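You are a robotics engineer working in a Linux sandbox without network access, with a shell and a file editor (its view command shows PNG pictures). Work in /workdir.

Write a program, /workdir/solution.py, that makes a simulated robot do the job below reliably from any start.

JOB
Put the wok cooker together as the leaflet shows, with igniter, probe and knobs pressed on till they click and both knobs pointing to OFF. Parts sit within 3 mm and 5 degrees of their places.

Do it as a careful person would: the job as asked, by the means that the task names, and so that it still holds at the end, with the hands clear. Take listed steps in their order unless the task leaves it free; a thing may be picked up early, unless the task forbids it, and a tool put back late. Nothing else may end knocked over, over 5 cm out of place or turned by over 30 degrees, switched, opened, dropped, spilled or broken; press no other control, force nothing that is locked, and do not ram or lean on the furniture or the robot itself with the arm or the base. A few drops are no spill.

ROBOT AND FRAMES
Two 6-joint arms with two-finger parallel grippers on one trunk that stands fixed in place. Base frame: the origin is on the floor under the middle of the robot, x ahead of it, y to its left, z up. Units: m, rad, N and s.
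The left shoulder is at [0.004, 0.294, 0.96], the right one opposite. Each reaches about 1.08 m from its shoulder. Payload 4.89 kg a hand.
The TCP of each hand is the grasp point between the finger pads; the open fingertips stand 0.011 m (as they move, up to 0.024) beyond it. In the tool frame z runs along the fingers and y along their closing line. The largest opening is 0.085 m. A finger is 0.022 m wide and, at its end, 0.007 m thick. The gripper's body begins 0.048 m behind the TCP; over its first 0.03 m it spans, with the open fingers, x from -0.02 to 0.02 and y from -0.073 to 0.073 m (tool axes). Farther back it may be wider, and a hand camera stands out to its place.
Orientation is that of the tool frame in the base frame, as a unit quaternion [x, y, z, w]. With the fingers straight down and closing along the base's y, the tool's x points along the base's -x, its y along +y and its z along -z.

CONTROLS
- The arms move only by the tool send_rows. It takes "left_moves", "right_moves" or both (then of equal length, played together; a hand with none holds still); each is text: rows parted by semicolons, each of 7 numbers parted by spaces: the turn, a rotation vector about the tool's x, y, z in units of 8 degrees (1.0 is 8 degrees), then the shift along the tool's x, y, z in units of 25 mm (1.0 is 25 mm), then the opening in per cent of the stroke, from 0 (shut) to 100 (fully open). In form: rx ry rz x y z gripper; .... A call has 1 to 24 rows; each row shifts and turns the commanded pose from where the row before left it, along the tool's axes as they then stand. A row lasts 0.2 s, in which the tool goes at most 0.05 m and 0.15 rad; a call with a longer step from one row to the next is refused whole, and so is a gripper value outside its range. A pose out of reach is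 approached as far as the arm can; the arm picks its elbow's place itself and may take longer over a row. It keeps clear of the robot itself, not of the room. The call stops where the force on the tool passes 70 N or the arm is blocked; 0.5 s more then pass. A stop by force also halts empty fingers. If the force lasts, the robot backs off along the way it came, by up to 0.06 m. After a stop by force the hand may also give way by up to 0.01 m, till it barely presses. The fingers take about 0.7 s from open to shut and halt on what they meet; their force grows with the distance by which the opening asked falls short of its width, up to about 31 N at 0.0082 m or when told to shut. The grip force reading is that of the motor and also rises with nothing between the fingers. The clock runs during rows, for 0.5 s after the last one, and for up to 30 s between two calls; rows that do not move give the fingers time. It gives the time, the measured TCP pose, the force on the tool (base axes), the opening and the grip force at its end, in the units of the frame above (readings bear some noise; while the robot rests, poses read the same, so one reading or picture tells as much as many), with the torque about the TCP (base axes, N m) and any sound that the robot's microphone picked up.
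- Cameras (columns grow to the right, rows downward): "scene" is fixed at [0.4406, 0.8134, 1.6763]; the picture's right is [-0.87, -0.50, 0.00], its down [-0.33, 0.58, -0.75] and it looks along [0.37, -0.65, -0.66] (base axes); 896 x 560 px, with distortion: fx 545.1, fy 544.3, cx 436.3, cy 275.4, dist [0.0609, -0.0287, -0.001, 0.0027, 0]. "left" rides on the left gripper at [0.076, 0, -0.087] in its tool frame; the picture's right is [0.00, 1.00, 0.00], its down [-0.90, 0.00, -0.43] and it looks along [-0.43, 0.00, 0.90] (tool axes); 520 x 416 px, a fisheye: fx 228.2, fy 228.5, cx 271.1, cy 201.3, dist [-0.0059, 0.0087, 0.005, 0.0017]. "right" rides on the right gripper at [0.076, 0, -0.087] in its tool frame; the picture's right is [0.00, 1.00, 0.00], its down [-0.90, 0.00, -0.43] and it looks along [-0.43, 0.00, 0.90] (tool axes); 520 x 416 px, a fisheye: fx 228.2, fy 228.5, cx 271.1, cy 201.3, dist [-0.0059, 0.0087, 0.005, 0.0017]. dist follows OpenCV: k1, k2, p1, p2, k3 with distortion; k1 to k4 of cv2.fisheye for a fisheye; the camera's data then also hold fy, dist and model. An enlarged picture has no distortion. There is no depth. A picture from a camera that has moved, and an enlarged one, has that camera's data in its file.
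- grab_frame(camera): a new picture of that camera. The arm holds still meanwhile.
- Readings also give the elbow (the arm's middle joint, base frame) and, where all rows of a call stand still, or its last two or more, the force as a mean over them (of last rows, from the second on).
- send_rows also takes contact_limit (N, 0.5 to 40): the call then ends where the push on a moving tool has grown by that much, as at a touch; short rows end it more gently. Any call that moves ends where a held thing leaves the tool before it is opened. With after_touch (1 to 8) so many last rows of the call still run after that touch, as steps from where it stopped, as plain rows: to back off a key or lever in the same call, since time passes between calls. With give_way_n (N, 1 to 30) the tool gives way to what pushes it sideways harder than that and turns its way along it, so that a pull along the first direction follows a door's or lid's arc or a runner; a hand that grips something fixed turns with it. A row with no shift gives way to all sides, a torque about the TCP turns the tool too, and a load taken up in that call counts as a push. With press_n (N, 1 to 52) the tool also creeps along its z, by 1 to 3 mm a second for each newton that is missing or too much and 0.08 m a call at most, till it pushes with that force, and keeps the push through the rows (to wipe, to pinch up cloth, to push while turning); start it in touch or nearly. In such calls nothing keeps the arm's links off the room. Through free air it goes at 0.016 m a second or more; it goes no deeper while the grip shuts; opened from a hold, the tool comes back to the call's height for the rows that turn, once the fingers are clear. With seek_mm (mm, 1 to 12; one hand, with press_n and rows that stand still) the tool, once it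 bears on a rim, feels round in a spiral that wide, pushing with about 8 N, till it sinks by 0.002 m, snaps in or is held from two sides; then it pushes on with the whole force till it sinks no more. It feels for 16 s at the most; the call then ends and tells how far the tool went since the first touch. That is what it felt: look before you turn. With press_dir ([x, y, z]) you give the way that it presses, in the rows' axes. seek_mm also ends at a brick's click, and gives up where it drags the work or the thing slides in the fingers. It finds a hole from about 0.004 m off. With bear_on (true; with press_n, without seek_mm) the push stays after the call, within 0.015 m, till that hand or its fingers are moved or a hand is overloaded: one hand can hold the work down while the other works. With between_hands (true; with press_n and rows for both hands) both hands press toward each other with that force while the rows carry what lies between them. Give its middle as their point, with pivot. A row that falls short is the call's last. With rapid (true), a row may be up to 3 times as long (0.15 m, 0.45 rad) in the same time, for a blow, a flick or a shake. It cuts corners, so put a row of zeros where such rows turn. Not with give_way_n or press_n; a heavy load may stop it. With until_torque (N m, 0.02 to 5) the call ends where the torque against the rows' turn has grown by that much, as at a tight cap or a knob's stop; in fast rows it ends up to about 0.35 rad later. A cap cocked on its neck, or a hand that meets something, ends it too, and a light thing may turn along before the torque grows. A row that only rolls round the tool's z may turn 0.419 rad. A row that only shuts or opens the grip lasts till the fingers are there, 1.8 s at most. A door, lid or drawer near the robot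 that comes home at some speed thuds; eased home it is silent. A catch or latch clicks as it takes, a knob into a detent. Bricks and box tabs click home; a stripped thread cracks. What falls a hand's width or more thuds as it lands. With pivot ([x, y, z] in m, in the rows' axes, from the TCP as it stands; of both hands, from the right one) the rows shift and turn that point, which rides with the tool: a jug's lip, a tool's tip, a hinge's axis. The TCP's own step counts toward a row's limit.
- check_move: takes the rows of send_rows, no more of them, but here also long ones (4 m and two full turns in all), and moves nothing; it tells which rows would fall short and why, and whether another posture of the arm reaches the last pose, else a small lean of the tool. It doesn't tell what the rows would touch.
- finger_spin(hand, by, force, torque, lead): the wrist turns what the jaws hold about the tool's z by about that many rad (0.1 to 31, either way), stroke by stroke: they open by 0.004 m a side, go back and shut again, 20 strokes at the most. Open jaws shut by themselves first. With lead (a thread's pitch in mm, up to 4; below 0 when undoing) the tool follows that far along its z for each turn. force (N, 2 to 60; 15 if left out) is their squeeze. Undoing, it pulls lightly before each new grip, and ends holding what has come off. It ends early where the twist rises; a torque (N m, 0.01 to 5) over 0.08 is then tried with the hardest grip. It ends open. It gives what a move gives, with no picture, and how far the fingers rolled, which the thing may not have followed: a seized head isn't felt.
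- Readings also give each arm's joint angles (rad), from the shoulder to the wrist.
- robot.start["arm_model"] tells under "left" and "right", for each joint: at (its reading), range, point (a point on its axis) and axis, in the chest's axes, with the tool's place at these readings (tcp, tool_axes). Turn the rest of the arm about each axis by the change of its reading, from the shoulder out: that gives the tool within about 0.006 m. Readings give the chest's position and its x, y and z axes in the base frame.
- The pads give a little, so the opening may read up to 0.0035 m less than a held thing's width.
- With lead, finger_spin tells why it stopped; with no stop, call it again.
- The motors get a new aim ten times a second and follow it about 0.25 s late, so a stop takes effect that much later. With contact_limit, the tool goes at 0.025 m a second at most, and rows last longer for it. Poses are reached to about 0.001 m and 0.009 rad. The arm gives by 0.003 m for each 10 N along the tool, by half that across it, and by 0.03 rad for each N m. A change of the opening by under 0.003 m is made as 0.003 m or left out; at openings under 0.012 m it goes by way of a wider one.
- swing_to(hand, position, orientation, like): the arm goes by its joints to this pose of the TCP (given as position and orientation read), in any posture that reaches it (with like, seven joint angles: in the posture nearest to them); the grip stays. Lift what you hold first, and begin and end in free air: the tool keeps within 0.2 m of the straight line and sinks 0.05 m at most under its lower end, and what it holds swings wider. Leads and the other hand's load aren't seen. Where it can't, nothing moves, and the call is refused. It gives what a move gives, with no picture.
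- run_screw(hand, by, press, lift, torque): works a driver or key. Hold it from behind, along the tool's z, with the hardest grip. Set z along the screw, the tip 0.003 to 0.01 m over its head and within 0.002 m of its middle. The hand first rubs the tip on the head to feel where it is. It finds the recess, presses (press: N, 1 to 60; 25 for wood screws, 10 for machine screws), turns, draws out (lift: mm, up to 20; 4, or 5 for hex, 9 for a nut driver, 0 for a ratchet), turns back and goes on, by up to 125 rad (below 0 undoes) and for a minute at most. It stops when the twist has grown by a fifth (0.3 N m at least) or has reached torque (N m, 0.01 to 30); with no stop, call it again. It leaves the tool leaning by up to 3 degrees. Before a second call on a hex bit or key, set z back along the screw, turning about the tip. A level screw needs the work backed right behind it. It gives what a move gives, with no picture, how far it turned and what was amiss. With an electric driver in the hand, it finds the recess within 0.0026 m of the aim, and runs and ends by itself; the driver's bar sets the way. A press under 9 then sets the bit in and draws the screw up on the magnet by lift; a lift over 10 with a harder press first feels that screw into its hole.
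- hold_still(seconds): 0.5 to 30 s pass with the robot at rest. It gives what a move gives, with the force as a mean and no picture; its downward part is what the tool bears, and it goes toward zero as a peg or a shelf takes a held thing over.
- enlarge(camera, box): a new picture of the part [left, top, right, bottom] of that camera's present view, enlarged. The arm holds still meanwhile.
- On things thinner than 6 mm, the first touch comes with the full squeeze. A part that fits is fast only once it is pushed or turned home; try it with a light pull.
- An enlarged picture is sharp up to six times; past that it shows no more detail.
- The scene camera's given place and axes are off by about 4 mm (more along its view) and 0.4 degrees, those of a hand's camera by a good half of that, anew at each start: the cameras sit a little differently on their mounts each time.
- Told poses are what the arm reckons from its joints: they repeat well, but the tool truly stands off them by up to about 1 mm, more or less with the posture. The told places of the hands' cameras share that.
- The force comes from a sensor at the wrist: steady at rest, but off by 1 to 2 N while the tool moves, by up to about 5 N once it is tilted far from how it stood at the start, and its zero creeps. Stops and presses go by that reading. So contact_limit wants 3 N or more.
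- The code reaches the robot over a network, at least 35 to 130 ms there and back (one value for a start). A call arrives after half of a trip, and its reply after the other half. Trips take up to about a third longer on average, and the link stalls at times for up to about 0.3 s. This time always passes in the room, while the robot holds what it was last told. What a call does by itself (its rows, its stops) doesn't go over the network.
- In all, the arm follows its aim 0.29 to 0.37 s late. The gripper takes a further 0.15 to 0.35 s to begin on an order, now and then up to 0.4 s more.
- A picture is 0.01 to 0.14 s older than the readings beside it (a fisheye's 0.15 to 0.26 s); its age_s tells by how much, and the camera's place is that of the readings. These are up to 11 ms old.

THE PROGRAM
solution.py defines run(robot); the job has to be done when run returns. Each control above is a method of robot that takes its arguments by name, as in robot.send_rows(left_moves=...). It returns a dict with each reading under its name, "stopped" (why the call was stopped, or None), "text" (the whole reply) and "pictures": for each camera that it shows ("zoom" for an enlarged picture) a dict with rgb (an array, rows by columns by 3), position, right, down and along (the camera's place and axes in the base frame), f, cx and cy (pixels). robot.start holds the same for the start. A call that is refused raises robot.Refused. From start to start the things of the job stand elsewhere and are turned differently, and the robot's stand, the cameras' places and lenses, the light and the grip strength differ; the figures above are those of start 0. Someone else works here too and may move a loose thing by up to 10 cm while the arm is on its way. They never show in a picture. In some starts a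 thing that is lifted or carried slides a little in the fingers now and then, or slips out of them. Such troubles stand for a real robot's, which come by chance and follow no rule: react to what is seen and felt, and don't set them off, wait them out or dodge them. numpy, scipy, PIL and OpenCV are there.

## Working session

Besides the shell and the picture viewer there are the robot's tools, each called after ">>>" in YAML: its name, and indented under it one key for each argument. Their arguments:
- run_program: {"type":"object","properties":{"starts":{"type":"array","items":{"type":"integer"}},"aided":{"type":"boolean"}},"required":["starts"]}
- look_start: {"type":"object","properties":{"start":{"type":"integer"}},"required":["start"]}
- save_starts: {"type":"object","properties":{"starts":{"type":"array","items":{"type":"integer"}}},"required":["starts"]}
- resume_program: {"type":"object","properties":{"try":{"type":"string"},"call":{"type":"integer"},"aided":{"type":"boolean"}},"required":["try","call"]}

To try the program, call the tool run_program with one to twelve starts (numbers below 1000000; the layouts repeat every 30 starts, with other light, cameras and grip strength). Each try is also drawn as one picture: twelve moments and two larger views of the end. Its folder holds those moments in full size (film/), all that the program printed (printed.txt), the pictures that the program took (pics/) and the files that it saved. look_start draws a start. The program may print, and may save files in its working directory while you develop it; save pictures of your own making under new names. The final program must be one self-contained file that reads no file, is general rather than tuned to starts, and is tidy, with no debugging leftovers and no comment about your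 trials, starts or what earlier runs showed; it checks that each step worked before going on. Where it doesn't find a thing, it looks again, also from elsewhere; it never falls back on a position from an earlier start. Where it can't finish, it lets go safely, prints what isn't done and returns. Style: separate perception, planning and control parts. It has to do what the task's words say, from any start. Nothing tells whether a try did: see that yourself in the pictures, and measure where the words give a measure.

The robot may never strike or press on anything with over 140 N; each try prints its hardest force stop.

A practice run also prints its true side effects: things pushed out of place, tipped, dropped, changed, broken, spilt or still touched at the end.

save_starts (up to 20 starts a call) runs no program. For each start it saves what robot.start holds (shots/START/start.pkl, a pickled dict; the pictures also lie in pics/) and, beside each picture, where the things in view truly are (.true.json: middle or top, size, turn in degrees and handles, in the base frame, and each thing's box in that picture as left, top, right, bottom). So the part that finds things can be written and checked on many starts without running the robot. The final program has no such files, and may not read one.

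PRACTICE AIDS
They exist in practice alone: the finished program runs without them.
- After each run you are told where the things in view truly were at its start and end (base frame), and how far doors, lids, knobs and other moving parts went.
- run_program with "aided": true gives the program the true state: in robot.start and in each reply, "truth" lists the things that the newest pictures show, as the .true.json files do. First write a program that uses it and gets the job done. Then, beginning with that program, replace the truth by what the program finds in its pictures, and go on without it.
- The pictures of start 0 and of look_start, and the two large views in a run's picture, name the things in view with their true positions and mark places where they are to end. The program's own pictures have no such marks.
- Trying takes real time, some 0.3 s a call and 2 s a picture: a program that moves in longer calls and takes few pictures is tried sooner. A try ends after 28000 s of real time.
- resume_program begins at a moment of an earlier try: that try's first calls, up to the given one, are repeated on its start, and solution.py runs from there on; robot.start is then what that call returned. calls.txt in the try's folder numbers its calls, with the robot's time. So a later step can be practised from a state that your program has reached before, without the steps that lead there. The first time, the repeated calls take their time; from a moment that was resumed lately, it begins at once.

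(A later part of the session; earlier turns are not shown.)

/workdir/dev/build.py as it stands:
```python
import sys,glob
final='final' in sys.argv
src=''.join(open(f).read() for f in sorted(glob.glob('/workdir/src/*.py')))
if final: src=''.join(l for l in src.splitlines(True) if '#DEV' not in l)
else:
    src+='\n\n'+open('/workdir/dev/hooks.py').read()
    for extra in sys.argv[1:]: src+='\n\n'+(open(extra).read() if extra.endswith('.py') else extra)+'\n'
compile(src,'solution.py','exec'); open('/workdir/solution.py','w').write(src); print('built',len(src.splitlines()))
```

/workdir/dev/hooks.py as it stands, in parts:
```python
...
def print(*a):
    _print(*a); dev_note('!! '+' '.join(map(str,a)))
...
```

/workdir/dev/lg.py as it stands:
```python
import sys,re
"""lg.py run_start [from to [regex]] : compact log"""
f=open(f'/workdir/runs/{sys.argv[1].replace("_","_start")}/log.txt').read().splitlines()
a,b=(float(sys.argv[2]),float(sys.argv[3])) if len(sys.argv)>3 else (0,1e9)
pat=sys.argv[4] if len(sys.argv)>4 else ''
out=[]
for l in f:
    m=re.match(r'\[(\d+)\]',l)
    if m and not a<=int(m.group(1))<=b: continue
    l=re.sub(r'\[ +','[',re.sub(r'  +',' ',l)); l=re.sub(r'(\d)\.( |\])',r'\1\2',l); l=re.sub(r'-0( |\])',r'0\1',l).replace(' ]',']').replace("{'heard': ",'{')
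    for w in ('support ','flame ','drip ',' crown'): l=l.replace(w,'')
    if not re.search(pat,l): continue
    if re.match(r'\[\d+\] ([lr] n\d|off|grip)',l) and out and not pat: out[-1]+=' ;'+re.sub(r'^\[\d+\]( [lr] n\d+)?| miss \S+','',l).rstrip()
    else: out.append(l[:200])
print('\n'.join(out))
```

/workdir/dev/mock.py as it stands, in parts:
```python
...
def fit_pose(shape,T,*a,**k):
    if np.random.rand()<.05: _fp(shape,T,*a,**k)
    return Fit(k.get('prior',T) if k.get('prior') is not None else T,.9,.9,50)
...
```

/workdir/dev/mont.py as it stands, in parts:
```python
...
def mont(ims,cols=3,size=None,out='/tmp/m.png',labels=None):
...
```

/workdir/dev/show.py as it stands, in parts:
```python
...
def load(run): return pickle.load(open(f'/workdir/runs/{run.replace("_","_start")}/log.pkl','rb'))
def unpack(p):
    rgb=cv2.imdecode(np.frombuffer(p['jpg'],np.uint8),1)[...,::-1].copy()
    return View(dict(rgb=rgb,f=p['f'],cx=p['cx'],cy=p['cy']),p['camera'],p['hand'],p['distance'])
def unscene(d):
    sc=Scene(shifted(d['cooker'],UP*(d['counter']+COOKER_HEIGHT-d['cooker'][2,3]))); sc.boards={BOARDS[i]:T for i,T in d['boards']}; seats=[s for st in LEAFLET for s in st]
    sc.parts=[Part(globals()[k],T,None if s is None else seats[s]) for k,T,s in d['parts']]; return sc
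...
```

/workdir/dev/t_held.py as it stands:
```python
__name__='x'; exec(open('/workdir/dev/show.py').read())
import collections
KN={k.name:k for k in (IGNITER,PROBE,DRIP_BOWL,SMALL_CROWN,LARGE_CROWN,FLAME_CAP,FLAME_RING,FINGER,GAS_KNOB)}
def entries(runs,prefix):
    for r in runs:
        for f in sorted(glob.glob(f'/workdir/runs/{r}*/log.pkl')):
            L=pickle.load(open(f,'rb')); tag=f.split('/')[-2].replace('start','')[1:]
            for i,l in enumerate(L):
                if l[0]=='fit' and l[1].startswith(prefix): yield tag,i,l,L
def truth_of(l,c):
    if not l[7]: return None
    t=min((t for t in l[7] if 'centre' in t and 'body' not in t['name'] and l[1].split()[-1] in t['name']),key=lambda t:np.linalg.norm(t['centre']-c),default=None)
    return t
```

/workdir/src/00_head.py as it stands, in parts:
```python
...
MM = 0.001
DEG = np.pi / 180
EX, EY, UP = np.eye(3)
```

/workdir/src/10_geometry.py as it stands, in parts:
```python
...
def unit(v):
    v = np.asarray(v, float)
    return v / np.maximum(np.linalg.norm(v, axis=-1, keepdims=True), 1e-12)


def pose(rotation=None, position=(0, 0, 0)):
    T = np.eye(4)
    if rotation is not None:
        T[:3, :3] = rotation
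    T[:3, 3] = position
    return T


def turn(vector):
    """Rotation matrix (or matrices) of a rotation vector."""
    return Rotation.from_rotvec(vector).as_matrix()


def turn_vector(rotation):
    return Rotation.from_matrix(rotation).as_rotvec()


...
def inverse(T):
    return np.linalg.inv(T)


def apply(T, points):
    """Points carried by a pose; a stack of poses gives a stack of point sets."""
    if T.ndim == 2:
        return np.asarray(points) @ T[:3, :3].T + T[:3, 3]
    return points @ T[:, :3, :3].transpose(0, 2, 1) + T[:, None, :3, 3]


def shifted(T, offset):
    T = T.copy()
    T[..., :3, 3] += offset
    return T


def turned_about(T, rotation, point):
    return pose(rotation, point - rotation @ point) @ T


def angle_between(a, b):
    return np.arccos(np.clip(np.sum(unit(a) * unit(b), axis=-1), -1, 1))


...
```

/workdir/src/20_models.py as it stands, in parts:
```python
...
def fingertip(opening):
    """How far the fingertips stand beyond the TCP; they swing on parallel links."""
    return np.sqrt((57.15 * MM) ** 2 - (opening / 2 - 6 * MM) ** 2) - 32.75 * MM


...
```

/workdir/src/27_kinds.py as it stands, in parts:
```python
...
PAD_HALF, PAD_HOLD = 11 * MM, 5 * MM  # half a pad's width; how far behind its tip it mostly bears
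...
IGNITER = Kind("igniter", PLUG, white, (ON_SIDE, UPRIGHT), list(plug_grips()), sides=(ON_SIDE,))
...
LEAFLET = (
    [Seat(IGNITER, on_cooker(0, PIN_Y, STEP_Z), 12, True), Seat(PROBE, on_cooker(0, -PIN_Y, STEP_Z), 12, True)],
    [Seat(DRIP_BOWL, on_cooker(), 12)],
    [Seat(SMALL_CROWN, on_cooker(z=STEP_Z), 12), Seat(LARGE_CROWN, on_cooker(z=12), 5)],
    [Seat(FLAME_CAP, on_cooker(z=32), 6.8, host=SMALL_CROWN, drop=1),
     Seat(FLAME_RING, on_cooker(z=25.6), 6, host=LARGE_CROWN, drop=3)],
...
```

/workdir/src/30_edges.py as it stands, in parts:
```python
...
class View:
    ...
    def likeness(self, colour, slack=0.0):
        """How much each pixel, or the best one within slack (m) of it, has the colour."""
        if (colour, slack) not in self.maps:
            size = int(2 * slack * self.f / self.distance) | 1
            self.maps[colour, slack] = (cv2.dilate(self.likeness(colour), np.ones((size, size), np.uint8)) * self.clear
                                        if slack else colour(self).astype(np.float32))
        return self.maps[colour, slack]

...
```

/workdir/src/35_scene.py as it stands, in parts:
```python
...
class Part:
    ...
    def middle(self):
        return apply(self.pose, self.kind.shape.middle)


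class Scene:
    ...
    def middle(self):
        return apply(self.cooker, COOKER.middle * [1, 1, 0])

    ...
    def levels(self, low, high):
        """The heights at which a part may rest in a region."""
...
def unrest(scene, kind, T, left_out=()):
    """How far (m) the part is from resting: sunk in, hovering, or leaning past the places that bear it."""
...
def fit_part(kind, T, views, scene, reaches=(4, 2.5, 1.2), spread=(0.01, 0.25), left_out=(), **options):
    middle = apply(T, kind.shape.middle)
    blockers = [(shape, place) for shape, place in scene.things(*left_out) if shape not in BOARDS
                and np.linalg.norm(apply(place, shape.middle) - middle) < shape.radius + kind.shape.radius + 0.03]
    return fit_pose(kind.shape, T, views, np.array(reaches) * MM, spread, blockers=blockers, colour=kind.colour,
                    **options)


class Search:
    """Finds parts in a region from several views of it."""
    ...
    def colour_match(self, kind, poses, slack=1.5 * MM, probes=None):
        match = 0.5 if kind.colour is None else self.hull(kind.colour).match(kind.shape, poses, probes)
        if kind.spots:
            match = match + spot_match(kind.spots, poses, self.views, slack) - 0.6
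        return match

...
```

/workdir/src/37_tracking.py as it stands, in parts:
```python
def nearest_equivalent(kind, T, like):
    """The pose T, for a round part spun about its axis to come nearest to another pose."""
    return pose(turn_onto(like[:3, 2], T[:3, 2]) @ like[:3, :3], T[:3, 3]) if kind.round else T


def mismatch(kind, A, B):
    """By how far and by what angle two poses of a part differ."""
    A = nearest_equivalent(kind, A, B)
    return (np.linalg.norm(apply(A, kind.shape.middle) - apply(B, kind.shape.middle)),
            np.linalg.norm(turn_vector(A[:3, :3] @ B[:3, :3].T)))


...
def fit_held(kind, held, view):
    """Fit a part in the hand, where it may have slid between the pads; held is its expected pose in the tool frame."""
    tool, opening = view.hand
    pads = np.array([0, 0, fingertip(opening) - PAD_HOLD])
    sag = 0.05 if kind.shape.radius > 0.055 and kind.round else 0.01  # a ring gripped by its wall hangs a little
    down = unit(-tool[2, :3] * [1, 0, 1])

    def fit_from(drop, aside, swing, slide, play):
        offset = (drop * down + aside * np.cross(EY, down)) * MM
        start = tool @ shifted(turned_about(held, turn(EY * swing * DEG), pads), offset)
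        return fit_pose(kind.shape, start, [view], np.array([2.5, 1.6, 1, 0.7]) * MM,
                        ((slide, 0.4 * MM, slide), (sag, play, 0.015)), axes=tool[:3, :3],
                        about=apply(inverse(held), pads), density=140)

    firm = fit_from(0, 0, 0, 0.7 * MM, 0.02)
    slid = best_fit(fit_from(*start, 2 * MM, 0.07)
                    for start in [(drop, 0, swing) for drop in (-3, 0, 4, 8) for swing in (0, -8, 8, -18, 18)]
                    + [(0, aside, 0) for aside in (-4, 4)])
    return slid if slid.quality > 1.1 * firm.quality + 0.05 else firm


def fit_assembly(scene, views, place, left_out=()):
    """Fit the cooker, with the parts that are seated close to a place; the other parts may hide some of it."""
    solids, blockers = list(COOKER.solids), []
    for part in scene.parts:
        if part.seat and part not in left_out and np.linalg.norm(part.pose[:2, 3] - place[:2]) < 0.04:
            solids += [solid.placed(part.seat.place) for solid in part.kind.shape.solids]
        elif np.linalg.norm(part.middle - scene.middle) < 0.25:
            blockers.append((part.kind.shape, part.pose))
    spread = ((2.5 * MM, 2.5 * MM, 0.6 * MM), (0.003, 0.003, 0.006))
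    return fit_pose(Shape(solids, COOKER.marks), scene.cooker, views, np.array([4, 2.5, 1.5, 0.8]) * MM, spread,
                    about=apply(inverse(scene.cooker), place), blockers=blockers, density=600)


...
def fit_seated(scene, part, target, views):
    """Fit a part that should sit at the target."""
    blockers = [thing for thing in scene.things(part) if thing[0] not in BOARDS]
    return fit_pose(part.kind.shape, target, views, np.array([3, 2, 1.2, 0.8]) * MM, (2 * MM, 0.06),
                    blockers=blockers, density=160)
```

View /tmp/m.png

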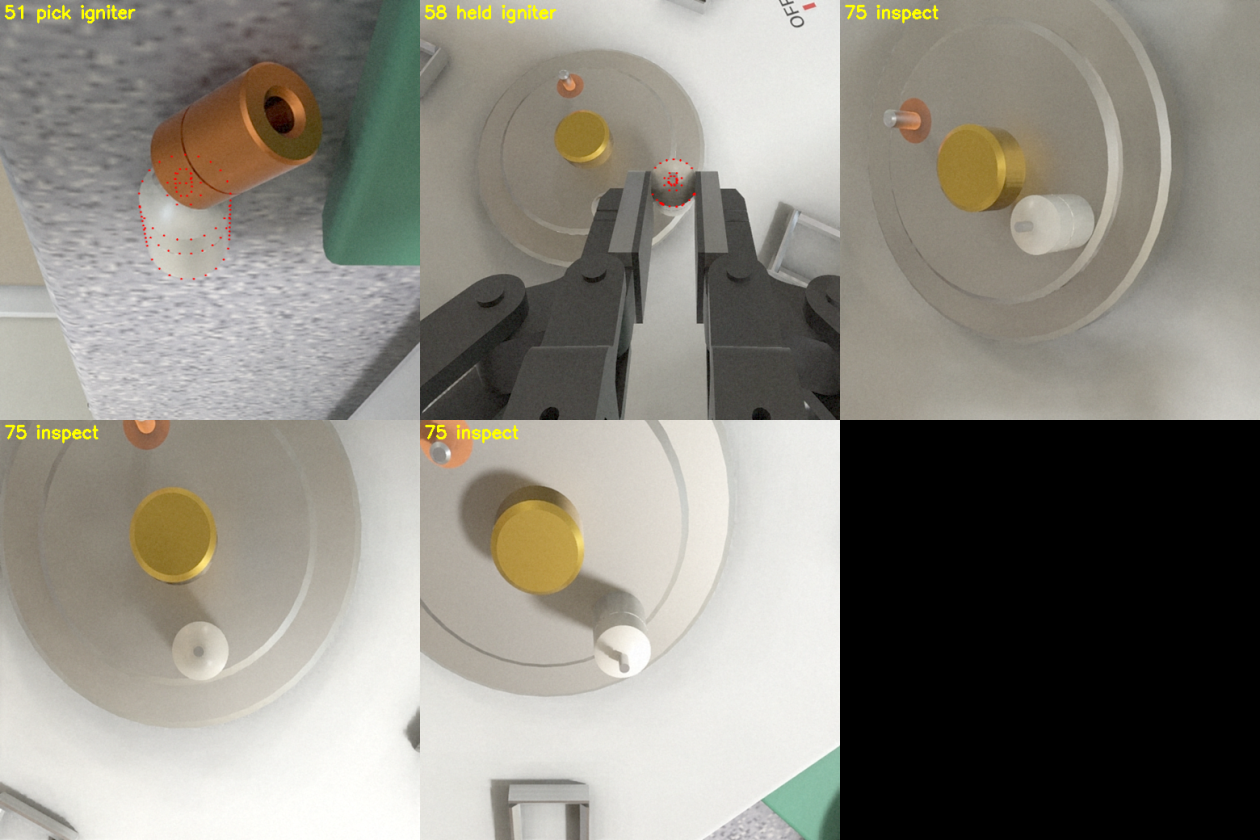

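```bash
cd /workdir; cat > dev/t_heldstat.py <<'E'
exec(open('/workdir/dev/t_held.py').read())
import sys
for tag,i,l,L in entries(sys.argv[1:],'held'):
    kind=KN[l[1][5:]]; T,was=l[3],l[4]
    c=apply(T,kind.shape.middle); t=truth_of(l,c)
    tilt=lambda T:np.degrees(np.arccos(min(1,T[2,2])))
    mv=(c-apply(was,kind.shape.middle))*1000; tn=np.degrees(np.linalg.norm(turn_vector(nearest_equivalent(kind,T,was)[:3,:3]@was[:3,:3].T)))
    v=unpack(l[5][0]); look=np.degrees(angle_between(unit(v.eye-c),T[:3,2]))
    if tn>3 or np.linalg.norm(mv)>2.5 or (t and abs(t['tilt']-tilt(T))>2.5):
        print(tag,i,kind.name,'mv',mv.round(1),'tn %.1f'%tn,'prior tilt %.1f fit tilt %.1f'%(tilt(was),tilt(T)),'true',t and t['tilt'],t and ((t['centre']-c)*1000).round(1),'look %.0f'%look)
E
python3 dev/t_heldstat.py 009 010 012 013
```

```text
09_1 64 drip bowl mv [ 0.5 -0.1 -4.4] tn 2.2 prior tilt 0.1 fit tilt 2.2 true 3 [-1.3  0.5  0.8] look 54
10_13 116 drip bowl mv [-1.   0.2 -5.4] tn 2.3 prior tilt 0.0 fit tilt 2.3 true 3 [-0.7  0.3  1.1] look 54
10_27 75 drip bowl mv [ 0.3 -0.1 -3.2] tn 2.1 prior tilt 0.2 fit tilt 1.9 true 2 [ 0.  -0.5  0.7] look 41
12_17 37 flame probe mv [-0.4  1.1 -0.9] tn 8.4 prior tilt 0.2 fit tilt 8.3 true 0 [-0.  -0.4  0.9] look 3
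12_17 85 drip bowl mv [ 2.5 -0.2 -1.9] tn 1.4 prior tilt 0.2 fit tilt 1.4 true 1 [0.2 0.6 1.2] look 46
12_17 179 support finger mv [-0.6  0.7 -8.8] tn 2.0 prior tilt 0.2 fit tilt 2.2 true 2 [-0.8  0.8  0.8] look 39
12_4 188 flame ring mv [ 0.3  1.3 -4.1] tn 2.9 prior tilt 0.4 fit tilt 3.0 true 3 [-0.2 -0.9  0.4] look 38
12_4 220 support finger mv [ 1.  1. -5.] tn 4.1 prior tilt 0.3 fit tilt 4.0 true 4 [1.  0.3 0.8] look 22
12_6 71 flame probe mv [6.1 0.1 1.5] tn 4.9 prior tilt 89.4 fit tilt 94.3 true 96 [ 0.3  0.9 -0. ] look 89
12_6 95 flame probe mv [5.9 0.1 1.3] tn 4.0 prior tilt 89.3 fit tilt 93.3 true 95 [-0.1  0.5 -0.6] look 88
12_6 145 flame probe mv [ 6.  -0.   0.9] tn 3.5 prior tilt 89.3 fit tilt 92.7 true 95 [0.1 0.6 0. ] look 87
12_6 169 flame probe mv [ 5.3 -0.   1.1] tn 1.6 prior tilt 89.0 fit tilt 90.6 true 92 [-0.2  0.2 -0.4] look 85
12_6 209 flame probe mv [4.7 2.6 1. ] tn 2.2 prior tilt 89.4 fit tilt 91.6 true 94 [-0.2  0.6  0.2] look 86
12_6 233 flame probe mv [3.7 2.1 0.6] tn 1.5 prior tilt 89.3 fit tilt 90.7 true 93 [-0.6  1.1  0.5] look 85
13_0 66 igniter mv [ 3.1 -0.5 -1.2] tn 0.5 prior tilt 0.3 fit tilt 0.7 true 3 [-2.3 -0.2  1.5] look 81
13_0 89 drip bowl mv [ 1.6  0.7 -2. ] tn 1.3 prior tilt 0.1 fit tilt 1.2 true 1 [-0.5  0.4  1.1] look 47
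13_6 58 igniter mv [-0.1 -0.3 -3.5] tn 7.6 prior tilt 0.2 fit tilt 7.7 true 1 [0.  2.1 0.6] look 5
13_8 206 support finger mv [ 1.1 -0.2  2.3] tn 0.5 prior tilt 0.3 fit tilt 0.1 true 0 [-0.5  2.6 -0.2] look 27
13_9 262 support finger mv [ 2.3  2.4 -0.1] tn 0.7 prior tilt 0.0 fit tilt 0.7 true 1 [ 0.5  0.1 -0.2] look 78
```

```bash
cd /workdir; cat > dev/t_held2.py <<'E'
exec(open('/workdir/dev/t_held.py').read())
import sys
def allfits(kind, held, view):
    tool, opening = view.hand
    pads = np.array([0, 0, fingertip(opening) - PAD_HOLD])
    sag = 0.05 if kind.shape.radius > 0.055 and kind.round else 0.01
    down = unit(-tool[2, :3] * [1, 0, 1])
    def fit_from(drop, aside, swing, slide, play):
        offset = (drop * down + aside * np.cross(EY, down)) * MM
        start = tool @ shifted(turned_about(held, turn(EY * swing * DEG), pads), offset)
        return fit_pose(kind.shape, start, [view], np.array([2.5, 1.6, 1, 0.7]) * MM,
                        ((slide, 0.4 * MM, slide), (sag, play, 0.015)), axes=tool[:3, :3],
                        about=apply(inverse(held), pads), density=140)
    return [('firm',fit_from(0, 0, 0, 0.7 * MM, 0.02))]+[(s,fit_from(*s, 2 * MM, 0.07)) for s in [(drop, 0, swing) for drop in (-3, 0, 4, 8) for swing in (0, -8, 8, -18, 18)]+ [(0, aside, 0) for aside in (-4, 4)]]
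for a in sys.argv[1:]:
    run,i=a.split(':'); l=load(run)[int(i)]; kind=KN[l[1][5:]]; v=unpack(l[5][0]); held=inverse(v.hand[0])@l[4]
    t=truth_of(l,apply(l[3],kind.shape.middle)); print(a,t['tilt'])
    fs=allfits(kind,held,v)
    for s,f in [fs[0]]+sorted(fs[1:],key=lambda x:-x[1].quality)[:9]:
        print('  ',s,'q%.2f'%f.quality,'tilt %.1f'%np.degrees(np.arccos(f.pose[2,2])),((t['centre']-apply(f.pose,kind.shape.middle))*1000).round(1))
E
python3 dev/t_held2.py 012_17:37 013_6:58 013_0:66 013_8:206
```

```text
012_17:37 0
   firm q1.41 tilt 0.2 [-0.4  0.6  0. ]
   (0, 0, 8) q1.66 tilt 8.3 [-0.  -0.4  0.9]
   (4, 0, 8) q1.66 tilt 7.4 [ 0.  -0.6  2.2]
   (-3, 0, 8) q1.61 tilt 8.2 [-0.1 -0.1 -0.8]
   (0, 0, 18) q1.53 tilt 15.5 [ 0.1 -0.9  0.4]
   (0, 0, 0) q1.41 tilt 0.2 [-0.4  0.6  0. ]
   (0, 0, -8) q1.41 tilt 0.3 [-0.3  0.6  0.2]
   (-3, 0, 0) q1.40 tilt 0.2 [-0.4  0.8 -1.2]
   (4, 0, 0) q1.38 tilt 0.5 [-0.3  0.3  1.9]
   (4, 0, -8) q1.32 tilt 0.6 [-0.3  0.2  2. ]
013_6:58 1
   firm q1.17 tilt 0.4 [-0.4  0.7 -2.4]
   (4, 0, 8) q1.41 tilt 7.7 [0.  2.1 0.6]
   (0, 0, 8) q1.34 tilt 7.9 [-0.   1.6 -1.5]
   (-3, 0, 8) q1.34 tilt 8.6 [-0.3  1.  -7. ]
   (8, 0, 8) q1.23 tilt 7.1 [0.  2.3 2.2]
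   (4, 0, 0) q1.19 tilt 0.5 [-0.4  1.1 -0.3]
   (0, 0, 0) q1.18 tilt 0.4 [-0.4  0.7 -1.9]
   (4, 0, -8) q1.16 tilt 0.8 [-0.4  1.1 -0.2]
   (-3, 0, 0) q1.16 tilt 0.2 [-0.4  0.5 -3.1]
   (8, 0, 0) q0.98 tilt 2.4 [0.2 2.8 5. ]
013_0:66 3
   firm q1.20 tilt 1.5 [ 0.6 -0.8  0.8]
   (0, -4, 0) q1.41 tilt 0.7 [-2.3 -0.2  1.5]
   (0, 0, -8) q1.33 tilt 5.4 [ 0.8 -0.7  0.5]
   (0, 0, 0) q1.33 tilt 4.3 [ 0.4 -0.7  0.7]
   (0, 4, 0) q1.29 tilt 4.9 [ 1.6 -0.9  0.4]
   (0, 0, 8) q1.28 tilt 1.8 [-1.1 -0.4  1.4]
   (0, 0, -18) q1.24 tilt 13.5 [ 2.1 -1.   0.2]
   (4, 0, -18) q1.22 tilt 13.4 [ 1.8 -1.   0.3]
   (-3, 0, 18) q1.15 tilt 15.7 [ 4.  -1.4  1.1]
   (0, 0, 18) q0.73 tilt 16.6 [-0.8 -0.3  2.6]
013_8:206 0
   firm q1.37 tilt 0.6 [-0.5  2.6  1.5]
   (-3, 0, 0) q1.60 tilt 0.1 [-0.5  2.6 -0.2]
   (0, 0, 0) q1.58 tilt 0.2 [-0.5  2.5 -0. ]
   (0, 0, -8) q1.54 tilt 0.6 [-0.5  2.3  0.2]
   (-3, 0, -8) q1.41 tilt 1.7 [-0.5  2.6 -0.2]
   (0, 0, 8) q1.39 tilt 4.7 [-0.6  0.9  0.6]
   (0, -4, 0) q1.36 tilt 2.7 [-0.5  1.1  0.7]
   (-3, 0, 8) q1.34 tilt 3.3 [-0.6  1.6  0.1]
   (4, 0, 0) q1.25 tilt 2.3 [-0.6  3.2  2.4]
   (0, 4, 0) q1.01 tilt 0.8 [-0.6  6.8  1.2]
```

```bash
cd /workdir; python3 - <<'E'
s=open('src/37_tracking.py').read()
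old=s[s.index("    firm = fit_from(0, 0, 0, 0.7 * MM, 0.02)"):s.index("def fit_assembly")]
new='''    def credit(fit):
        distance, angle = mismatch(kind, fit.pose, tool @ held)
        return fit.quality - 15 * distance - 1.5 * angle

    firm = fit_from(0, 0, 0, 0.7 * MM, 0.02)
    starts = [(drop, 0, swing) for drop in (-3, 0, 4, 8) for swing in (0, -8, 8, -18, 18)] + [(0, -4, 0), (0, 4, 0)]
    slid = max((fit_from(*start, 2 * MM, 0.07) for start in starts), key=credit)
    return slid if credit(slid) > 1.1 * credit(firm) + 0.03 else firm


'''
open('src/37_tracking.py','w').write(s.replace(old,new))
E
cat dev/env.py | head -20
cat > dev/t_held3.py <<'E'
exec(open('/workdir/dev/t_held.py').read())
import sys
E=[]
for tag,i,l,L in entries(sys.argv[1:],'held'):
    kind=KN[l[1][5:]]; T,was=l[3],l[4]; v=unpack(l[5][0])
    t=truth_of(l,apply(T,kind.shape.middle))
    if not t: continue
    N=fit_held(kind,inverse(v.hand[0])@was,v).pose
    tilt=lambda T:np.degrees(np.arccos(min(1,T[2,2])))
    e=[((t['centre']-apply(X,kind.shape.middle))*1000) for X in (T,N)]
    E.append([np.linalg.norm(x[:2]) for x in e])
    d,a=mismatch(kind,T,N)
    if d>.4*MM or a>.7*DEG: print(tag,i,kind.name,'old',e[0].round(1),'%.1f'%tilt(T),'new',e[1].round(1),'%.1f'%tilt(N),'true',t['tilt'])
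print(np.mean(E,0),len(E))
E
python3 dev/build.py; time python3 dev/t_held3.py 009 010 012 013
```

```text
"""load all src files + helpers for offline work"""
import sys,pickle,glob,time,json; sys.path.insert(0,'/workdir/dev')
from mont import mont
for _f in sorted(glob.glob('/workdir/src/*.py')): exec(compile(open(_f).read(),_f,'exec'))
np.set_printoptions(linewidth=200,suppress=True)
def campose(p):
    R=np.stack([p['right'],p['down'],p['along']],1); u,_,v=np.linalg.svd(R); return pose(u@v,p['position'])
def overlay(shape,T,view,step=0.0015,col=(0,0,255),im=None):
    if im is None: im=np.ascontiguousarray(view.rgb[...,::-1])
    i,P,t,o,c=visible_edges(shape,T,view,step)
    for u in view.project(P)[0]: cv2.circle(im,(int(u[0]*16),int(u[1]*16)),10,col,-1,cv2.LINE_AA,4)
    return im
gam=lambda a,g=0.65:np.uint8(255*(a/255.)**g)
SURVEY=(4,5,6,7,10,11,13,14,17,20,25,27)
def survey(s):
    L=pickle.load(open(f'/workdir/runs/007_start{s}/log.pkl','rb'))
    mount={L[i]['side']:calibrate_mount(L[i]['pic'],inverse(L[i]['T'])@campose(L[i]['pic'])) for i in (1,10)}
    told={L[i]['side']:inverse(L[i]['T'])@campose(L[i]['pic']) for i in (1,10)}
    V=[]
    for l in L:
built 2380
12_17 37 flame probe old [-0.  -0.4  0.9] 8.3 new [-0.4  0.6  0. ] 0.2 true 0
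12_17 179 support finger old [-0.8  0.8  0.8] 2.2 new [-1.1  1.1 -0.7] 1.7 true 2
13_6 58 igniter old [0.  2.1 0.6] 7.7 new [-0.4  0.7 -2.4] 0.4 true 1
[0.99312321 0.99103907] 225
real	0m53.820s
user	0m53.148s
sys	0m0.420s
```

```bash
cd /workdir; cat > dev/t_pin.py <<'E'
exec(open('/workdir/dev/t_held.py').read())
L=load('013_6')
for i in (75,79,84,93):
    l=L[i]; views=[unpack(p) for p in l[2]]; sc=unscene(l[3]); sc.parts=[p for p in sc.parts if p.kind is not IGNITER]
    T=sc.cooker@LEAFLET[0][0].place; part=Part(IGNITER,shifted(T,4*MM*UP)); m=part.middle; r=.05
    s=Search(sc,views,m-r,m+r,sc.levels(m-r,m+r),[part])
    for T0 in (T,part.pose):
        f=fit_part(IGNITER,T0,views,sc)
        print(i,'c%.2f s%.2f'%(f.contour,f.support),'col %.2f'%s.colour_match(IGNITER,f.pose[None])[0],'unrest %.1f'%(1000*unrest(sc,IGNITER,f.pose)),((f.pose-T)[:3,3]*1000).round(1),'tilt %.1f'%np.degrees(np.arccos(f.pose[2,2])))
    f=fit_seated(sc,part,T,views); print('   seated c%.2f s%.2f'%(f.contour,f.support),((f.pose-T)[:3,3]*1000).round(1))
    T2=shifted(T,EX*0.02); f=fit_seated(sc,part,T2,views); print('   control c%.2f s%.2f'%(f.contour,f.support))
    if i==75: mont([np.uint8(255*v.likeness(white))[...,None].repeat(3,2) for v in views],3,300)
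E
python3 dev/t_pin.py; grep -h "check igniter\|check flame probe" runs/01[023]*/log.txt | cut -c1-120 | head -40
```

```text
75 c0.53 s0.43 col 0.12 unrest 0.0 [ 0.8 -0.3  2.8] tilt 0.3
75 c0.53 s0.43 col 0.12 unrest 0.0 [ 0.8 -0.3  2.9] tilt 0.3
   seated c0.75 s0.62 [ 0.8 -0.2  2.7]
   control c0.07 s0.06
79 c0.63 s0.49 col 0.40 unrest 0.0 [ 1.1 -0.3  2.7] tilt 0.3
79 c0.63 s0.49 col 0.40 unrest 0.0 [ 1.1 -0.3  2.7] tilt 0.3
   seated c0.80 s0.65 [ 1.1 -0.3  2.4]
   control c0.15 s0.13
84 c0.50 s0.39 col 0.30 unrest 0.0 [ 2.  -0.2  0.9] tilt 1.4
84 c0.49 s0.39 col 0.30 unrest 0.0 [ 2.  -0.2  1. ] tilt 1.5
   seated c0.63 s0.55 [ 1.8 -0.3  0.9]
   control c0.14 s0.16
93 c0.67 s0.47 col 0.53 unrest 0.0 [ 1.1 -2.   3.8] tilt 18.7
93 c0.67 s0.47 col 0.49 unrest 0.0 [ 1.  -1.8  3.7] tilt 14.0
   seated c0.58 s0.48 [-0.3 -0.1  0.4]
   control c0.22 s0.20
[211] #95 check igniter: c0.77 s0.59 n283 mv[0.  0.1 0.3] tn[ 0.3 -0.   0. ] | [0.2 0.3 0.3] t0
[211] #96 check flame probe: c0.69 s0.62 n284 mv[ 0.1 -0.1  0.1] tn[ 0.1 -0.4  0.1] | [0.1 0.4 0.4] t0
[184] #83 check igniter: c0.81 s0.63 n283 mv[-0.   0.1  0.4] tn[ 0.1 -0.   0. ] | [-0.9 -0.5 -0.1] t0
[184] #84 check flame probe: c0.77 s0.69 n283 mv[-0.1 -0.2  0.9] tn[ 0.5 -1.2  0.1] | [-0.8 -0.2  0.4] t1
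[145] #66 check igniter: c0.72 s0.58 n284 mv[ 0.  -0.1  0.3] tn[ 0.1 -0.1  0.1] | [-1.5 -0.2  0. ] t0
[145] #67 check flame probe: c0.75 s0.68 n281 mv[0.1 0.2 0.1] tn[-0.2 -0.2  0. ] | [-1.  -0.4  0.3] t0
[144] #57 check igniter: c0.70 s0.57 n285 mv[-0.  -0.1  0.5] tn[0. 0. 0.] | [ 0.7 -1.2  0.7] t0
[144] #58 check flame probe: c0.70 s0.63 n286 mv[0.4 0.1 0.1] tn[0.7 0.9 0. ] | [ 0.3 -1.3  1.1] t1
[167] #65 check igniter: c0.79 s0.62 n281 mv[0.1 0.  0.3] tn[ 0.2 -0.1  0. ] | [-0.7 -0.7  1.2] t0
[167] #66 check flame probe: c0.80 s0.73 n284 mv[-0.1  0.   0.3] tn[-0.6 -0.7  0.1] | [-0.4 -0.7  1.3] t1
[282] #114 check flame probe: c0.76 s0.69 n285 mv[ 0.2 -0.1  0.1] tn[-0.1  0.2  0. ] | [-0.1  0.3  0.3] t0
[282] #115 check igniter: c0.80 s0.63 n284 mv[0.  0.1 0.3] tn[ 0.2 -0.  -0. ] | [-0.1  0.1  0.2] t0
[168] #80 check flame probe: c0.76 s0.68 n284 mv[ 0.2 -0.   0.3] tn[-0.2  0.5  0.2] | [-0.8 -0.   0.9] t1
[168] #81 check igniter: c0.80 s0.63 n282 mv[0.  0.1 0.4] tn[ 0.2 -0.  -0. ] | [-0.9 -0.1  0.7] t0
[142] #65 check igniter: c0.79 s0.63 n284 mv[0.1 0.1 0.3] tn[ 0.3 -0.1  0.1] | [0.4 1.7 1.1] t0
[142] #66 check flame probe: c0.80 s0.72 n284 mv[ 0.1 -0.1  0.1] tn[ 0. -0.  0.] | [0.7 1.8 1.2] t0
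[170] #70 check flame probe: c0.76 s0.66 n285 mv[ 0.2 -0.1  0.4] tn[0.  0.6 0.1] | [0.6 0.7 1.1] t1
[170] #71 check igniter: c0.81 s0.64 n282 mv[0.  0.1 0.3] tn[ 0.2 -0.   0.1] | [0.7 0.6 1.1] t0
[148] #68 check flame probe: c0.79 s0.72 n284 mv[ 0.1 -0.   0.1] tn[-0.4 -0.   0.1] | [-1.  -1.2  0.8] t1
[148] #69 check igniter: c0.77 s0.62 n283 mv[0.1 0.  0.3] tn[ 0.4 -0.1  0. ] | [-1.2 -1.2  0.6] t0
[171] #79 check igniter: c0.80 s0.65 n285 mv[0.  0.1 0.4] tn[ 0.1 -0.   0.1] | [-0.  -0.2  1.6] t0
[171] #80 check flame probe: c0.82 s0.73 n285 mv[ 0.2 -0.2  0.3] tn[ 1.1  0.5 -0. ] | [-0.2  0.1  1.7] t1
[130] #61 check igniter: c0.81 s0.63 n283 mv[0.  0.1 0.4] tn[ 0.1 -0.   0. ] | [-0.8  0.3  1.3] t0
[130] #62 check flame probe: c0.77 s0.70 n283 mv[-0.  -0.1  0.3] tn[ 0.4 -0.5 -0.1] | [-0.   0.5  1.4] t0
[184] #85 check igniter: c0.74 s0.60 n281 mv[0.  0.  0.3] tn[ 0.2 -0.1 -0. ] | [-0.1 -0.4  0.9] t0
[184] #86 check flame probe: c0.80 s0.74 n286 mv[ 0.2 -0.1  0.2] tn[0.1 0.4 0.1] | [-0.3 -0.3  1.1] t1
```

```bash
cd /workdir; cat > dev/t_insp.py <<'E'
exec(open('/workdir/dev/t_held.py').read())
import sys
# empty inspections: edge-only fit of the part that was dropped
for r in sys.argv[1:]:
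  for f in sorted(glob.glob(f'/workdir/runs/{r}*/log.pkl')):
    L=pickle.load(open(f,'rb')); prev=None
    for i,l in enumerate(L):
        if l[0] not in('fit','found'): continue
        d=l[6] if l[0]=='fit' else l[3]
        if l[0]=='found' and l[1]=='inspect' and prev and len(d['parts'])<len(prev['parts']):
            sc=unscene(d); old=unscene(prev); views=[unpack(p) for p in l[2]]
            for p in old.parts:
                if not any(q.kind is p.kind and np.allclose(q.pose,p.pose) for q in sc.parts):
                    fit=fit_seated(sc,p,p.pose,views)
                    print(f.split('/')[-2],i,p.kind.name,p.middle.round(3),'c%.2f s%.2f'%(fit.contour,fit.support),'unrest %.1f'%(1000*unrest(sc,p.kind,fit.pose)))
        prev=d
E
python3 dev/t_insp.py 009 010 012 013
```

```text
013_start6 75 igniter [0.805 0.222 1.02 ] c0.05 s0.05 unrest 26.0
013_start6 88 igniter [0.744 0.261 0.974] c0.30 s0.22 unrest 0.0
013_start6 97 igniter [0.921 0.24  0.967] c0.10 s0.08 unrest 0.0
013_start6 107 igniter [ 0.865 -0.308  0.905] c0.32 s0.26 unrest 0.5
013_start6 120 igniter [ 0.864 -0.308  0.905] c0.32 s0.25 unrest 0.6
013_start6 133 igniter [ 0.865 -0.309  0.904] c0.32 s0.27 unrest 0.0
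013_start6 146 igniter [ 0.865 -0.308  0.904] c0.33 s0.26 unrest 0.0
013_start6 154 igniter [ 0.864 -0.304  0.915] c0.21 s0.18 unrest 0.0
013_start6 163 igniter [ 0.865 -0.308  0.904] c0.32 s0.25 unrest 0.0
013_start6 176 igniter [ 0.865 -0.308  0.905] c0.32 s0.26 unrest 0.3
013_start6 189 igniter [ 0.864 -0.308  0.904] c0.33 s0.26 unrest 0.5
013_start6 202 igniter [ 0.865 -0.309  0.904] c0.34 s0.27 unrest 0.4
013_start6 215 igniter [ 0.865 -0.309  0.904] c0.32 s0.26 unrest 0.0
013_start6 228 igniter [ 0.865 -0.308  0.904] c0.33 s0.26 unrest 0.0
013_start6 241 igniter [ 0.865 -0.309  0.905] c0.34 s0.27 unrest 0.5
013_start6 259 igniter [0.74  0.267 0.974] c0.20 s0.15 unrest 0.0
013_start6 272 igniter [0.922 0.24  0.966] c0.20 s0.15 unrest 1.0
013_start6 281 igniter [ 0.864 -0.307  0.906] c0.35 s0.27 unrest 10.7
```

```bash
cd /workdir; python3 dev/lg.py 013_3 0 1000 '!!|inspect|check knob|igniter|held knob' | cut -c1-220; echo; python3 dev/lg.py 013_0 0 1000 '!!|inspect|comb|==' | cut -c1-160; echo;  python3 dev/lg.py 013_9 0 1000 '!!|inspect|comb|==' | cut -c1-160; grep -h "fell short" runs/013*/log.txt | head
```

```text
[48] #15 left: 1.46 [0.666 0.225 0.922] t0 | probe 1.37 [0.617 0.183 0.92] t90 | igniter 1.26 [0.618 0.405 0.919] t90 | 1.10 [0.821 0.262 0.921] t0 | bowl 1.04 [0.742 0.441 0.917] t0
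[59] #19 inspect: probe 1.54 [0.612 0.187 0.919] t90
[67] #23 inspect: igniter 1.50 [0.624 0.399 0.92] t90
[101] == igniter left cost 1.4 tilt 45/45 gap 7 grip 14
[106] #44 pick igniter: c0.29 s0.32 n142 mv[1 1.4 -0.3] tn[-0.1 0 -0.1] | [-0.7 -1.3 -0.3] t90
[116] #48 inspect: igniter 1.52 [0.625 0.4 0.919] t90
[116] !! Trouble: the igniter is not as it was seen.
[116] == igniter left cost 2.5 tilt 35/55 gap 7 grip 13
[122] #50 pick igniter: c0.64 s0.55 n139 mv[-1.5 -0.3 0.4] tn[-0.1 -0.1 0] | [0.8 -0.2 -0.5] t90
[134] #56 held igniter: c0.83 s0.72 n75 mv[0 0 0.1] tn[-0.3 0.1 0.1] | [0.5 0.3 0.1] t0
[170] #71 check igniter: c0.81 s0.64 n282 mv[0 0.1 0.3] tn[0.2 0 0.1] | [0.7 0.6 1.1] t0
[461] #221 held knob: c0.80 s0.76 n196 mv[0.5 -0.1 0.1] tn[0.2 0.1 -0.1] | [-1 0.1 1.6] t1
[492] #240 held knob: c0.80 s0.75 n191 mv[0.4 0 0] tn[0.1 0 0.3] | [-1 0 2.6] t1
[512] #255 check knob: c0.66 s0.63 n663 mv[1.5 0.4 -1.3] tn[0.9 -0.1 0.5] | [-0.9 0.6 2.5] t0
[512] #256 check knob: c0.66 s0.59 n663 mv[1.8 1 -1.9] tn[0.1 -0.6 0.2] | [-1.2 0 3.1] t0
[512] !! The knob does not sit right.
[520] #260 inspect: knob 1.51 [0.679 0.076 0.972] t0
[539] #269 held knob: c0.82 s0.80 n200 mv[0.2 -0.1 0.1] tn[-0.1 0.3 0.2] | [0 0.7 2.2] t0
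[557] #281 check knob: c0.66 s0.61 n664 mv[0.8 0.2 -1.2] tn[0.9 0 0.1] | [-0.2 0.8 2.5] t0
[557] #282 check knob: c0.63 s0.58 n662 mv[1 1.2 -0.9] tn[0 -0.3 -0.6] | [-0.4 -0.2 2.1] t0
[570] !! The cooker is assembled.

[62] #19 inspect: igniter 1.64 [0.808 0.332 0.919] t90
[70] #23 inspect: probe 1.47 [0.671 0.404 0.918] t90
[70] == probe left cost 1.4 tilt 45/45 gap 7 grip 14
[101] == igniter >> left cost 3.6 tilt 0/0 gap 7 grip 7
[131] #58 inspect: igniter 1.41 [0.701 0.35 0.92] t90
[131] == igniter left cost 1.0 tilt 45/45 gap 7 grip 15
[168] == bowl left cost 0.4 tilt 0/0 gap 7 grip 0
[199] == grey left cost 0.1 tilt 0/0 gap 7 grip 0
[222] == brass left cost 0.1 tilt 12/12 gap 7 grip 3
[252] == ring left cost 0.3 tilt 24/24 gap 7 grip 8
[275] == cap right cost 0.8 tilt 24/24 gap 7 grip 7
[311] == finger left cost 1.3 tilt 37/37 gap 7 grip 18
[346] == finger right cost 1.8 tilt 43/43 gap 7 grip 36
[379] == finger >> right cost 2.1 tilt 0/0 gap 7 grip 12
[402] == finger left cost 0.1 tilt 12/12 gap 7 grip 10
[420] !! Trouble: the left arm stopped on its way: stopped in row 4 (left hand): the held thing left the tool; the commanded pose is now the measured one.
[434] #216 comb: finger 1.55 [0.728 -0.195 0.943] t0
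[434] == finger left cost 1.2 tilt 50/50 gap 7 grip 4
[456] !! Trouble: the left arm stopped on its way: stopped in row 4 (left hand): the held thing left the tool; the commanded pose is now the measured one.
[470] #230 comb: finger 1.50 [0.774 -0.181 0.942] t0
[470] == finger left cost 0.4 tilt 25/25 gap 7 grip 8
[501] == finger right cost 0.1 tilt 0/0 gap 7 grip 12
[540] == knob right cost 0.0 tilt 0/0 gap 7 grip 0
[570] == knob right cost 0.2 tilt 4/0 gap 7 grip 0
[620] !! The cooker is assembled.

[47] #14 inspect: ring 0.96 [0.801 -0.073 0.918] t0
[77] #24 inspect: igniter 1.59 [0.708 0.437 0.918] t90
[85] #28 inspect: probe 1.41 [0.636 0.515 0.919] t90
[85] == igniter left cost 1.2 tilt 45/45 gap 7 grip 15
[119] == probe >> left cost 3.9 tilt 0/0 gap 3 grip 7
[148] #63 inspect: probe 1.33 [0.676 0.333 0.919] t90
[148] == probe left cost 1.0 tilt 45/45 gap 7 grip 15
[184] == bowl left cost 0.4 tilt 0/0 gap 7 grip 1
[198] !! Trouble: the left arm stopped on its way: stopped in row 4 (left hand): the held thing left the tool; the commanded pose is now the measured one.
[206] #97 comb: bowl 1.11 [0.742 0.543 0.92] t0
[206] == bowl left cost 0.4 tilt 0/0 gap 7 grip 0
[245] #118 inspect: 1.31 [0.59 0.326 0.918] t27
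[245] == grey left cost 0.0 tilt 0/0 gap 7 grip 1
[269] == brass left cost 0.1 tilt 27/0 gap 7 grip 1
[299] == ring left cost 0.1 tilt 0/0 gap 7 grip 1
[323] == cap left cost 1.2 tilt 24/24 gap 7 grip 30
[353] == finger left cost 0.8 tilt 25/25 gap 7 grip 16
[374] !! Trouble: the left arm stopped on its way: stopped in row 8 (left hand): the held thing left the tool; the commanded pose is now the measured one.
[389] #194 comb: finger 1.43 [0.755 -0.229 0.92] t96
[398] #198 inspect: finger 1.44 [0.755 -0.229 0.92] t95
[398] == finger right cost 1.8 tilt 43/43 gap 7 grip 37
[428] == finger >> right cost 2.4 tilt 0/0 gap 7 grip 12
[453] == finger left cost 0.4 tilt 12/12 gap 7 grip 14
[501] == finger right cost 0.2 tilt 0/0 gap 7 grip 12
[529] == finger right cost 1.9 tilt 53/43 gap 7 grip 35
[565] == knob left cost 0.0 tilt 0/0 gap 7 grip 0
[600] == knob right cost 0.3 tilt 0/0 gap 7 grip 1
[657] !! The cooker is assembled.
```

```bash
cd /workdir; cat > dev/t_ckstat.py <<'E'
import re,glob,sys,numpy as np,collections
D=collections.defaultdict(list)
for r in sys.argv[1:]:
  for f in sorted(glob.glob(f'/workdir/runs/{r}*/log.txt')):
    for l in open(f):
        m=re.search(r'check ([a-z ]+): c(\S+) s\S+ n\d+ mv\[(.*?)\] tn\[(.*?)\]',l)
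        if m: D[m.group(1)].append([float(m.group(2)),*map(float,m.group(3).split()),np.linalg.norm(np.array(m.group(3).split(),float)),np.linalg.norm(np.array(m.group(4).split(),float)[:3 if m.group(1) in('knob','support finger') else 2])])
np.set_printoptions(suppress=True,linewidth=200)
for k,v in D.items():
    v=np.array(v); print(k.ljust(15),len(v),'min c %.2f'%v[:,0].min(),'mean',v[:,1:4].mean(0).round(1),'sd',v[:,1:4].std(0).round(1),'top dist',np.sort(v[:,4])[-3:].round(1),'top ang',np.sort(v[:,5])[-3:].round(1))
E
python3 dev/t_ckstat.py 010 012 013; python3 dev/show.py 013_3 44 256 s420 c3
```

```text
igniter         13 min c 0.70 mean [0.  0.  0.3] sd [0.  0.1 0.1] top dist [0.4 0.4 0.5] top ang [0.3 0.3 0.4]
flame probe     13 min c 0.69 mean [ 0.1 -0.1  0.3] sd [0.1 0.1 0.2] top dist [0.4 0.5 0.9] top ang [1.1 1.2 1.3]
drip bowl       13 min c 0.50 mean [ 0.3 -0.8 -0.2] sd [0.5 0.4 0.1] top dist [1.3 1.3 1.7] top ang [0.4 0.4 0.6]
grey crown      12 min c 0.70 mean [-0.2  0.2 -0.1] sd [0.6 0.5 0.3] top dist [1.  1.  1.8] top ang [0.3 0.3 0.5]
brass crown     12 min c 0.69 mean [ 0.2  0.1 -0.5] sd [0.5 0.4 0.2] top dist [0.9 1.2 1.4] top ang [1. 1. 1.]
flame cap       12 min c 0.66 mean [ 0.4 -0.1  0.1] sd [0.7 0.5 0.2] top dist [1.1 1.3 1.3] top ang [0.4 0.5 0.7]
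flame ring      12 min c 0.54 mean [-0.3  0.   0.5] sd [0.9 0.6 0.4] top dist [1.7 1.9 1.9] top ang [0.4 0.4 0.4]
support finger  96 min c 0.57 mean [-0.   0.1  0.4] sd [0.6 0.5 0.3] top dist [1.8 2.  2. ] top ang [1.1 1.4 1.5]
knob            26 min c 0.55 mean [ 0.2  0.2 -0.8] sd [0.7 0.4 0.4] top dist [1.8 2.  2.8] top ang [1.4 1.4 1.7]
```

View /tmp/m.png

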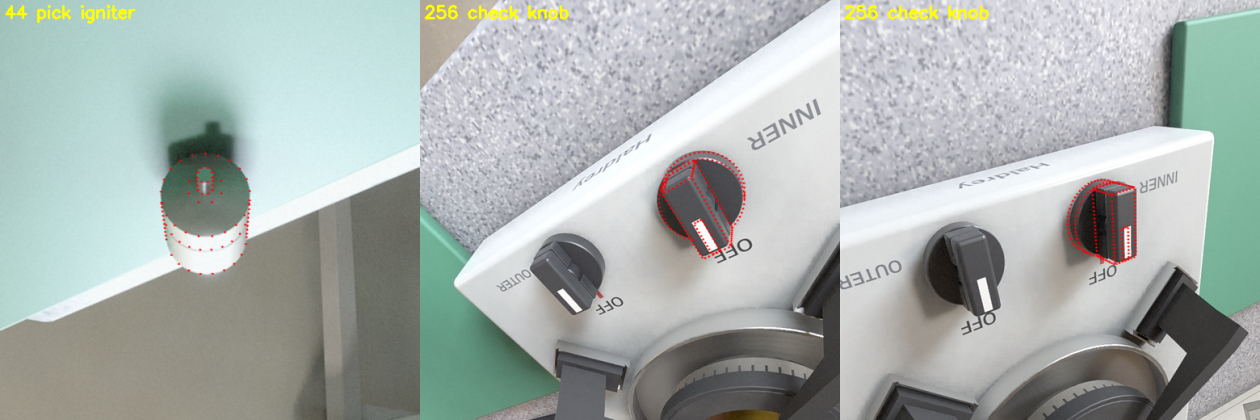

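```bash
cd /workdir; for s in 0 2 3 5 7 8 9; do python3 - $s <<'E'
import re,sys
out='';cur=None
for l in open(f'/workdir/runs/013_start{sys.argv[1]}/log.txt'):
    m=re.search(r'== (\S+ ?\S*) .*tilt (\S+) gap \d+ grip (\d+)',l)
    if m:
        if cur and 'P' in cur: print(sys.argv[1],cur)
        cur=f'{m.group(1)[:9]} {m.group(2)} g{m.group(3)}:'
    m=re.search(r'off \[.* (\S+)\s*\]',l)
    if m and 'press' not in l: cur+=f' {m.group(1)}'
    if 'seek' in l: cur+=' seek'
    m=re.search(r'off press \[(.*)\] z(\S+)',l)
    if m: f=[int(float(x)) for x in m.group(1).split()]; cur+=f' P{f[2]}({int((f[0]**2+f[1]**2)**.5)})@{float(m.group(2))-2.5:.1f}'
    if 'snap' in l or 'click' in l: cur+='*'
    if 'pop' in l: cur+='POP'
if cur and 'P' in cur: print(sys.argv[1],cur)
E
done
```

```text
0 flame pro 45/45 g14: 3.8 3.8 P4(1)@3.8 P7(1)@3.8 P10(2)@3.5* P8(1)@-0.2
0 igniter l 45/45 g15: 1.5 1.5 P6(1)@1.3 P9(2)@1.1 P11(2)@1.0* P12(3)@0.1
0 knob righ 0/0 g0: 1.6 1.6 P7(1)@1.3 P9(1)@1.3 P13(2)@1.1* P16(1)@0.2
0 knob righ 4/0 g0: -0.4 -0.4 P7(2)@-0.6 P9(0)@-0.7 P13(0)@-0.7 P16(1)@-0.8* P18(1)@-1.8
2 flame pro 45/45 g14: 4.1 4.1 P7(1)@4.5 P10(1)@4.2* P6(0)@0.0
2 igniter r 45/45 g14: 2.7 2.7 P8(2)@2.5 P12(1)@2.4 P13(1)@2.3* P15(2)@1.4
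2 knob righ 2/0 g0: 1.1 1.1 P9(1)@0.9 P10(0)@0.8 P14(0)@0.7* P17(2)@-0.3
2 knob left 0/0 g0: 0.6 0.6 P9(2)@0.4 P11(1)@0.3 P15(1)@0.2* P17(1)@-0.6
3 flame pro 45/45 g15: 4.4 4.4 P7(0)@4.4 P8(1)@4.4 P11(0)@4.0* P6(1)@0.8
3 igniter l 35/55 g13: 10.6 seek 0.3 P13(5)@-0.1 P15(1)@-0.5* P17(2)@-1.0
3 knob left 2/0 g0: 0.1 0.1 P9(0)@0.0 P11(1)@-0.1 P14(2)@-0.2* P18(3)@-1.1
3 knob righ 2/0 g0: 0.3 0.3 P8(1)@0.1 P10(1)@0.1 P14(2)@0.0 P17(1)@-0.1* P18(0)@-1.3
3 knob left 12/12 g2:POP 0.2 0.2 P17(2)@-0.1* P17(1)@-1.1
5 igniter l 45/45 g14: 12.3 seek 1.3 P6(0)@1.1 P11(1)@1.0* P14(1)@0.0
5 flame pro 45/45 g15: 4.3 4.3 P7(1)@4.2 P8(1)@4.2 P10(1)@3.8* P8(2)@0.0
5 knob left 0/0 g0: 0.9 0.9 P8(0)@0.7 P10(1)@0.6 P14(1)@0.5* P16(1)@-0.5
5 knob righ 0/0 g0: 2.3 2.3 P9(1)@2.0 P10(1)@1.9 P14(1)@1.8* P17(1)@0.8
7 igniter l 45/45 g14: 12.2 seek 2.4 P9(1)@2.0 P12(1)@1.9* P15(1)@0.8
7 flame pro 0/0 g19: 5.4 5.4 P6(1)@5.4 P10(1)@5.1 P11(2)@4.2* P9(2)@0.7
7 knob left 0/0 g0: 0.7 0.7 P9(1)@0.4 P11(2)@0.4 P14(2)@0.3* P16(1)@-0.6
7 knob left 0/0 g0: 1.1 1.1 P9(0)@0.9 P11(1)@0.9 P15(2)@0.8* P17(2)@-0.2
8 igniter l 45/45 g15: 0.6 0.6 P7(0)@0.3 P8(0)@0.2 P12(1)@0.2* P13(1)@-0.8
8 flame pro 35/55 g13: 4. 4. P5(1)@3.9 P8(1)@3.8 P11(1)@3.6* P6(1)@-0.3
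8 knob left 0/0 g0: 0.7 0.7 P8(2)@0.5 P12(1)@0.4 P14(3)@0.3 P17(1)@0.2* P20(2)@-0.8
8 knob left 2/0 g0: 0.6 0.6 P8(1)@0.4 P9(1)@0.4 P13(2)@0.3 P17(1)@0.2* P19(1)@-0.6
9 igniter l 45/45 g15: 2.2 2.2 P8(3)@2.1 P10(1)@2.0 P12(1)@1.9 P15(1)@1.7* P17(0)@1.0
9 flame pro 45/45 g15: 5. 5. P7(0)@5.4 P9(0)@5.3 P11(0)@4.7* P8(1)@0.9
9 knob left 0/0 g0: 0.5 0.5 P8(2)@0.3 P11(1)@0.3 P15(2)@0.2* P16(1)@-0.8
9 knob righ 0/0 g1: 1. 1. P8(1)@0.8 P10(1)@0.8 P14(1)@0.7* P16(2)@-0.2
```

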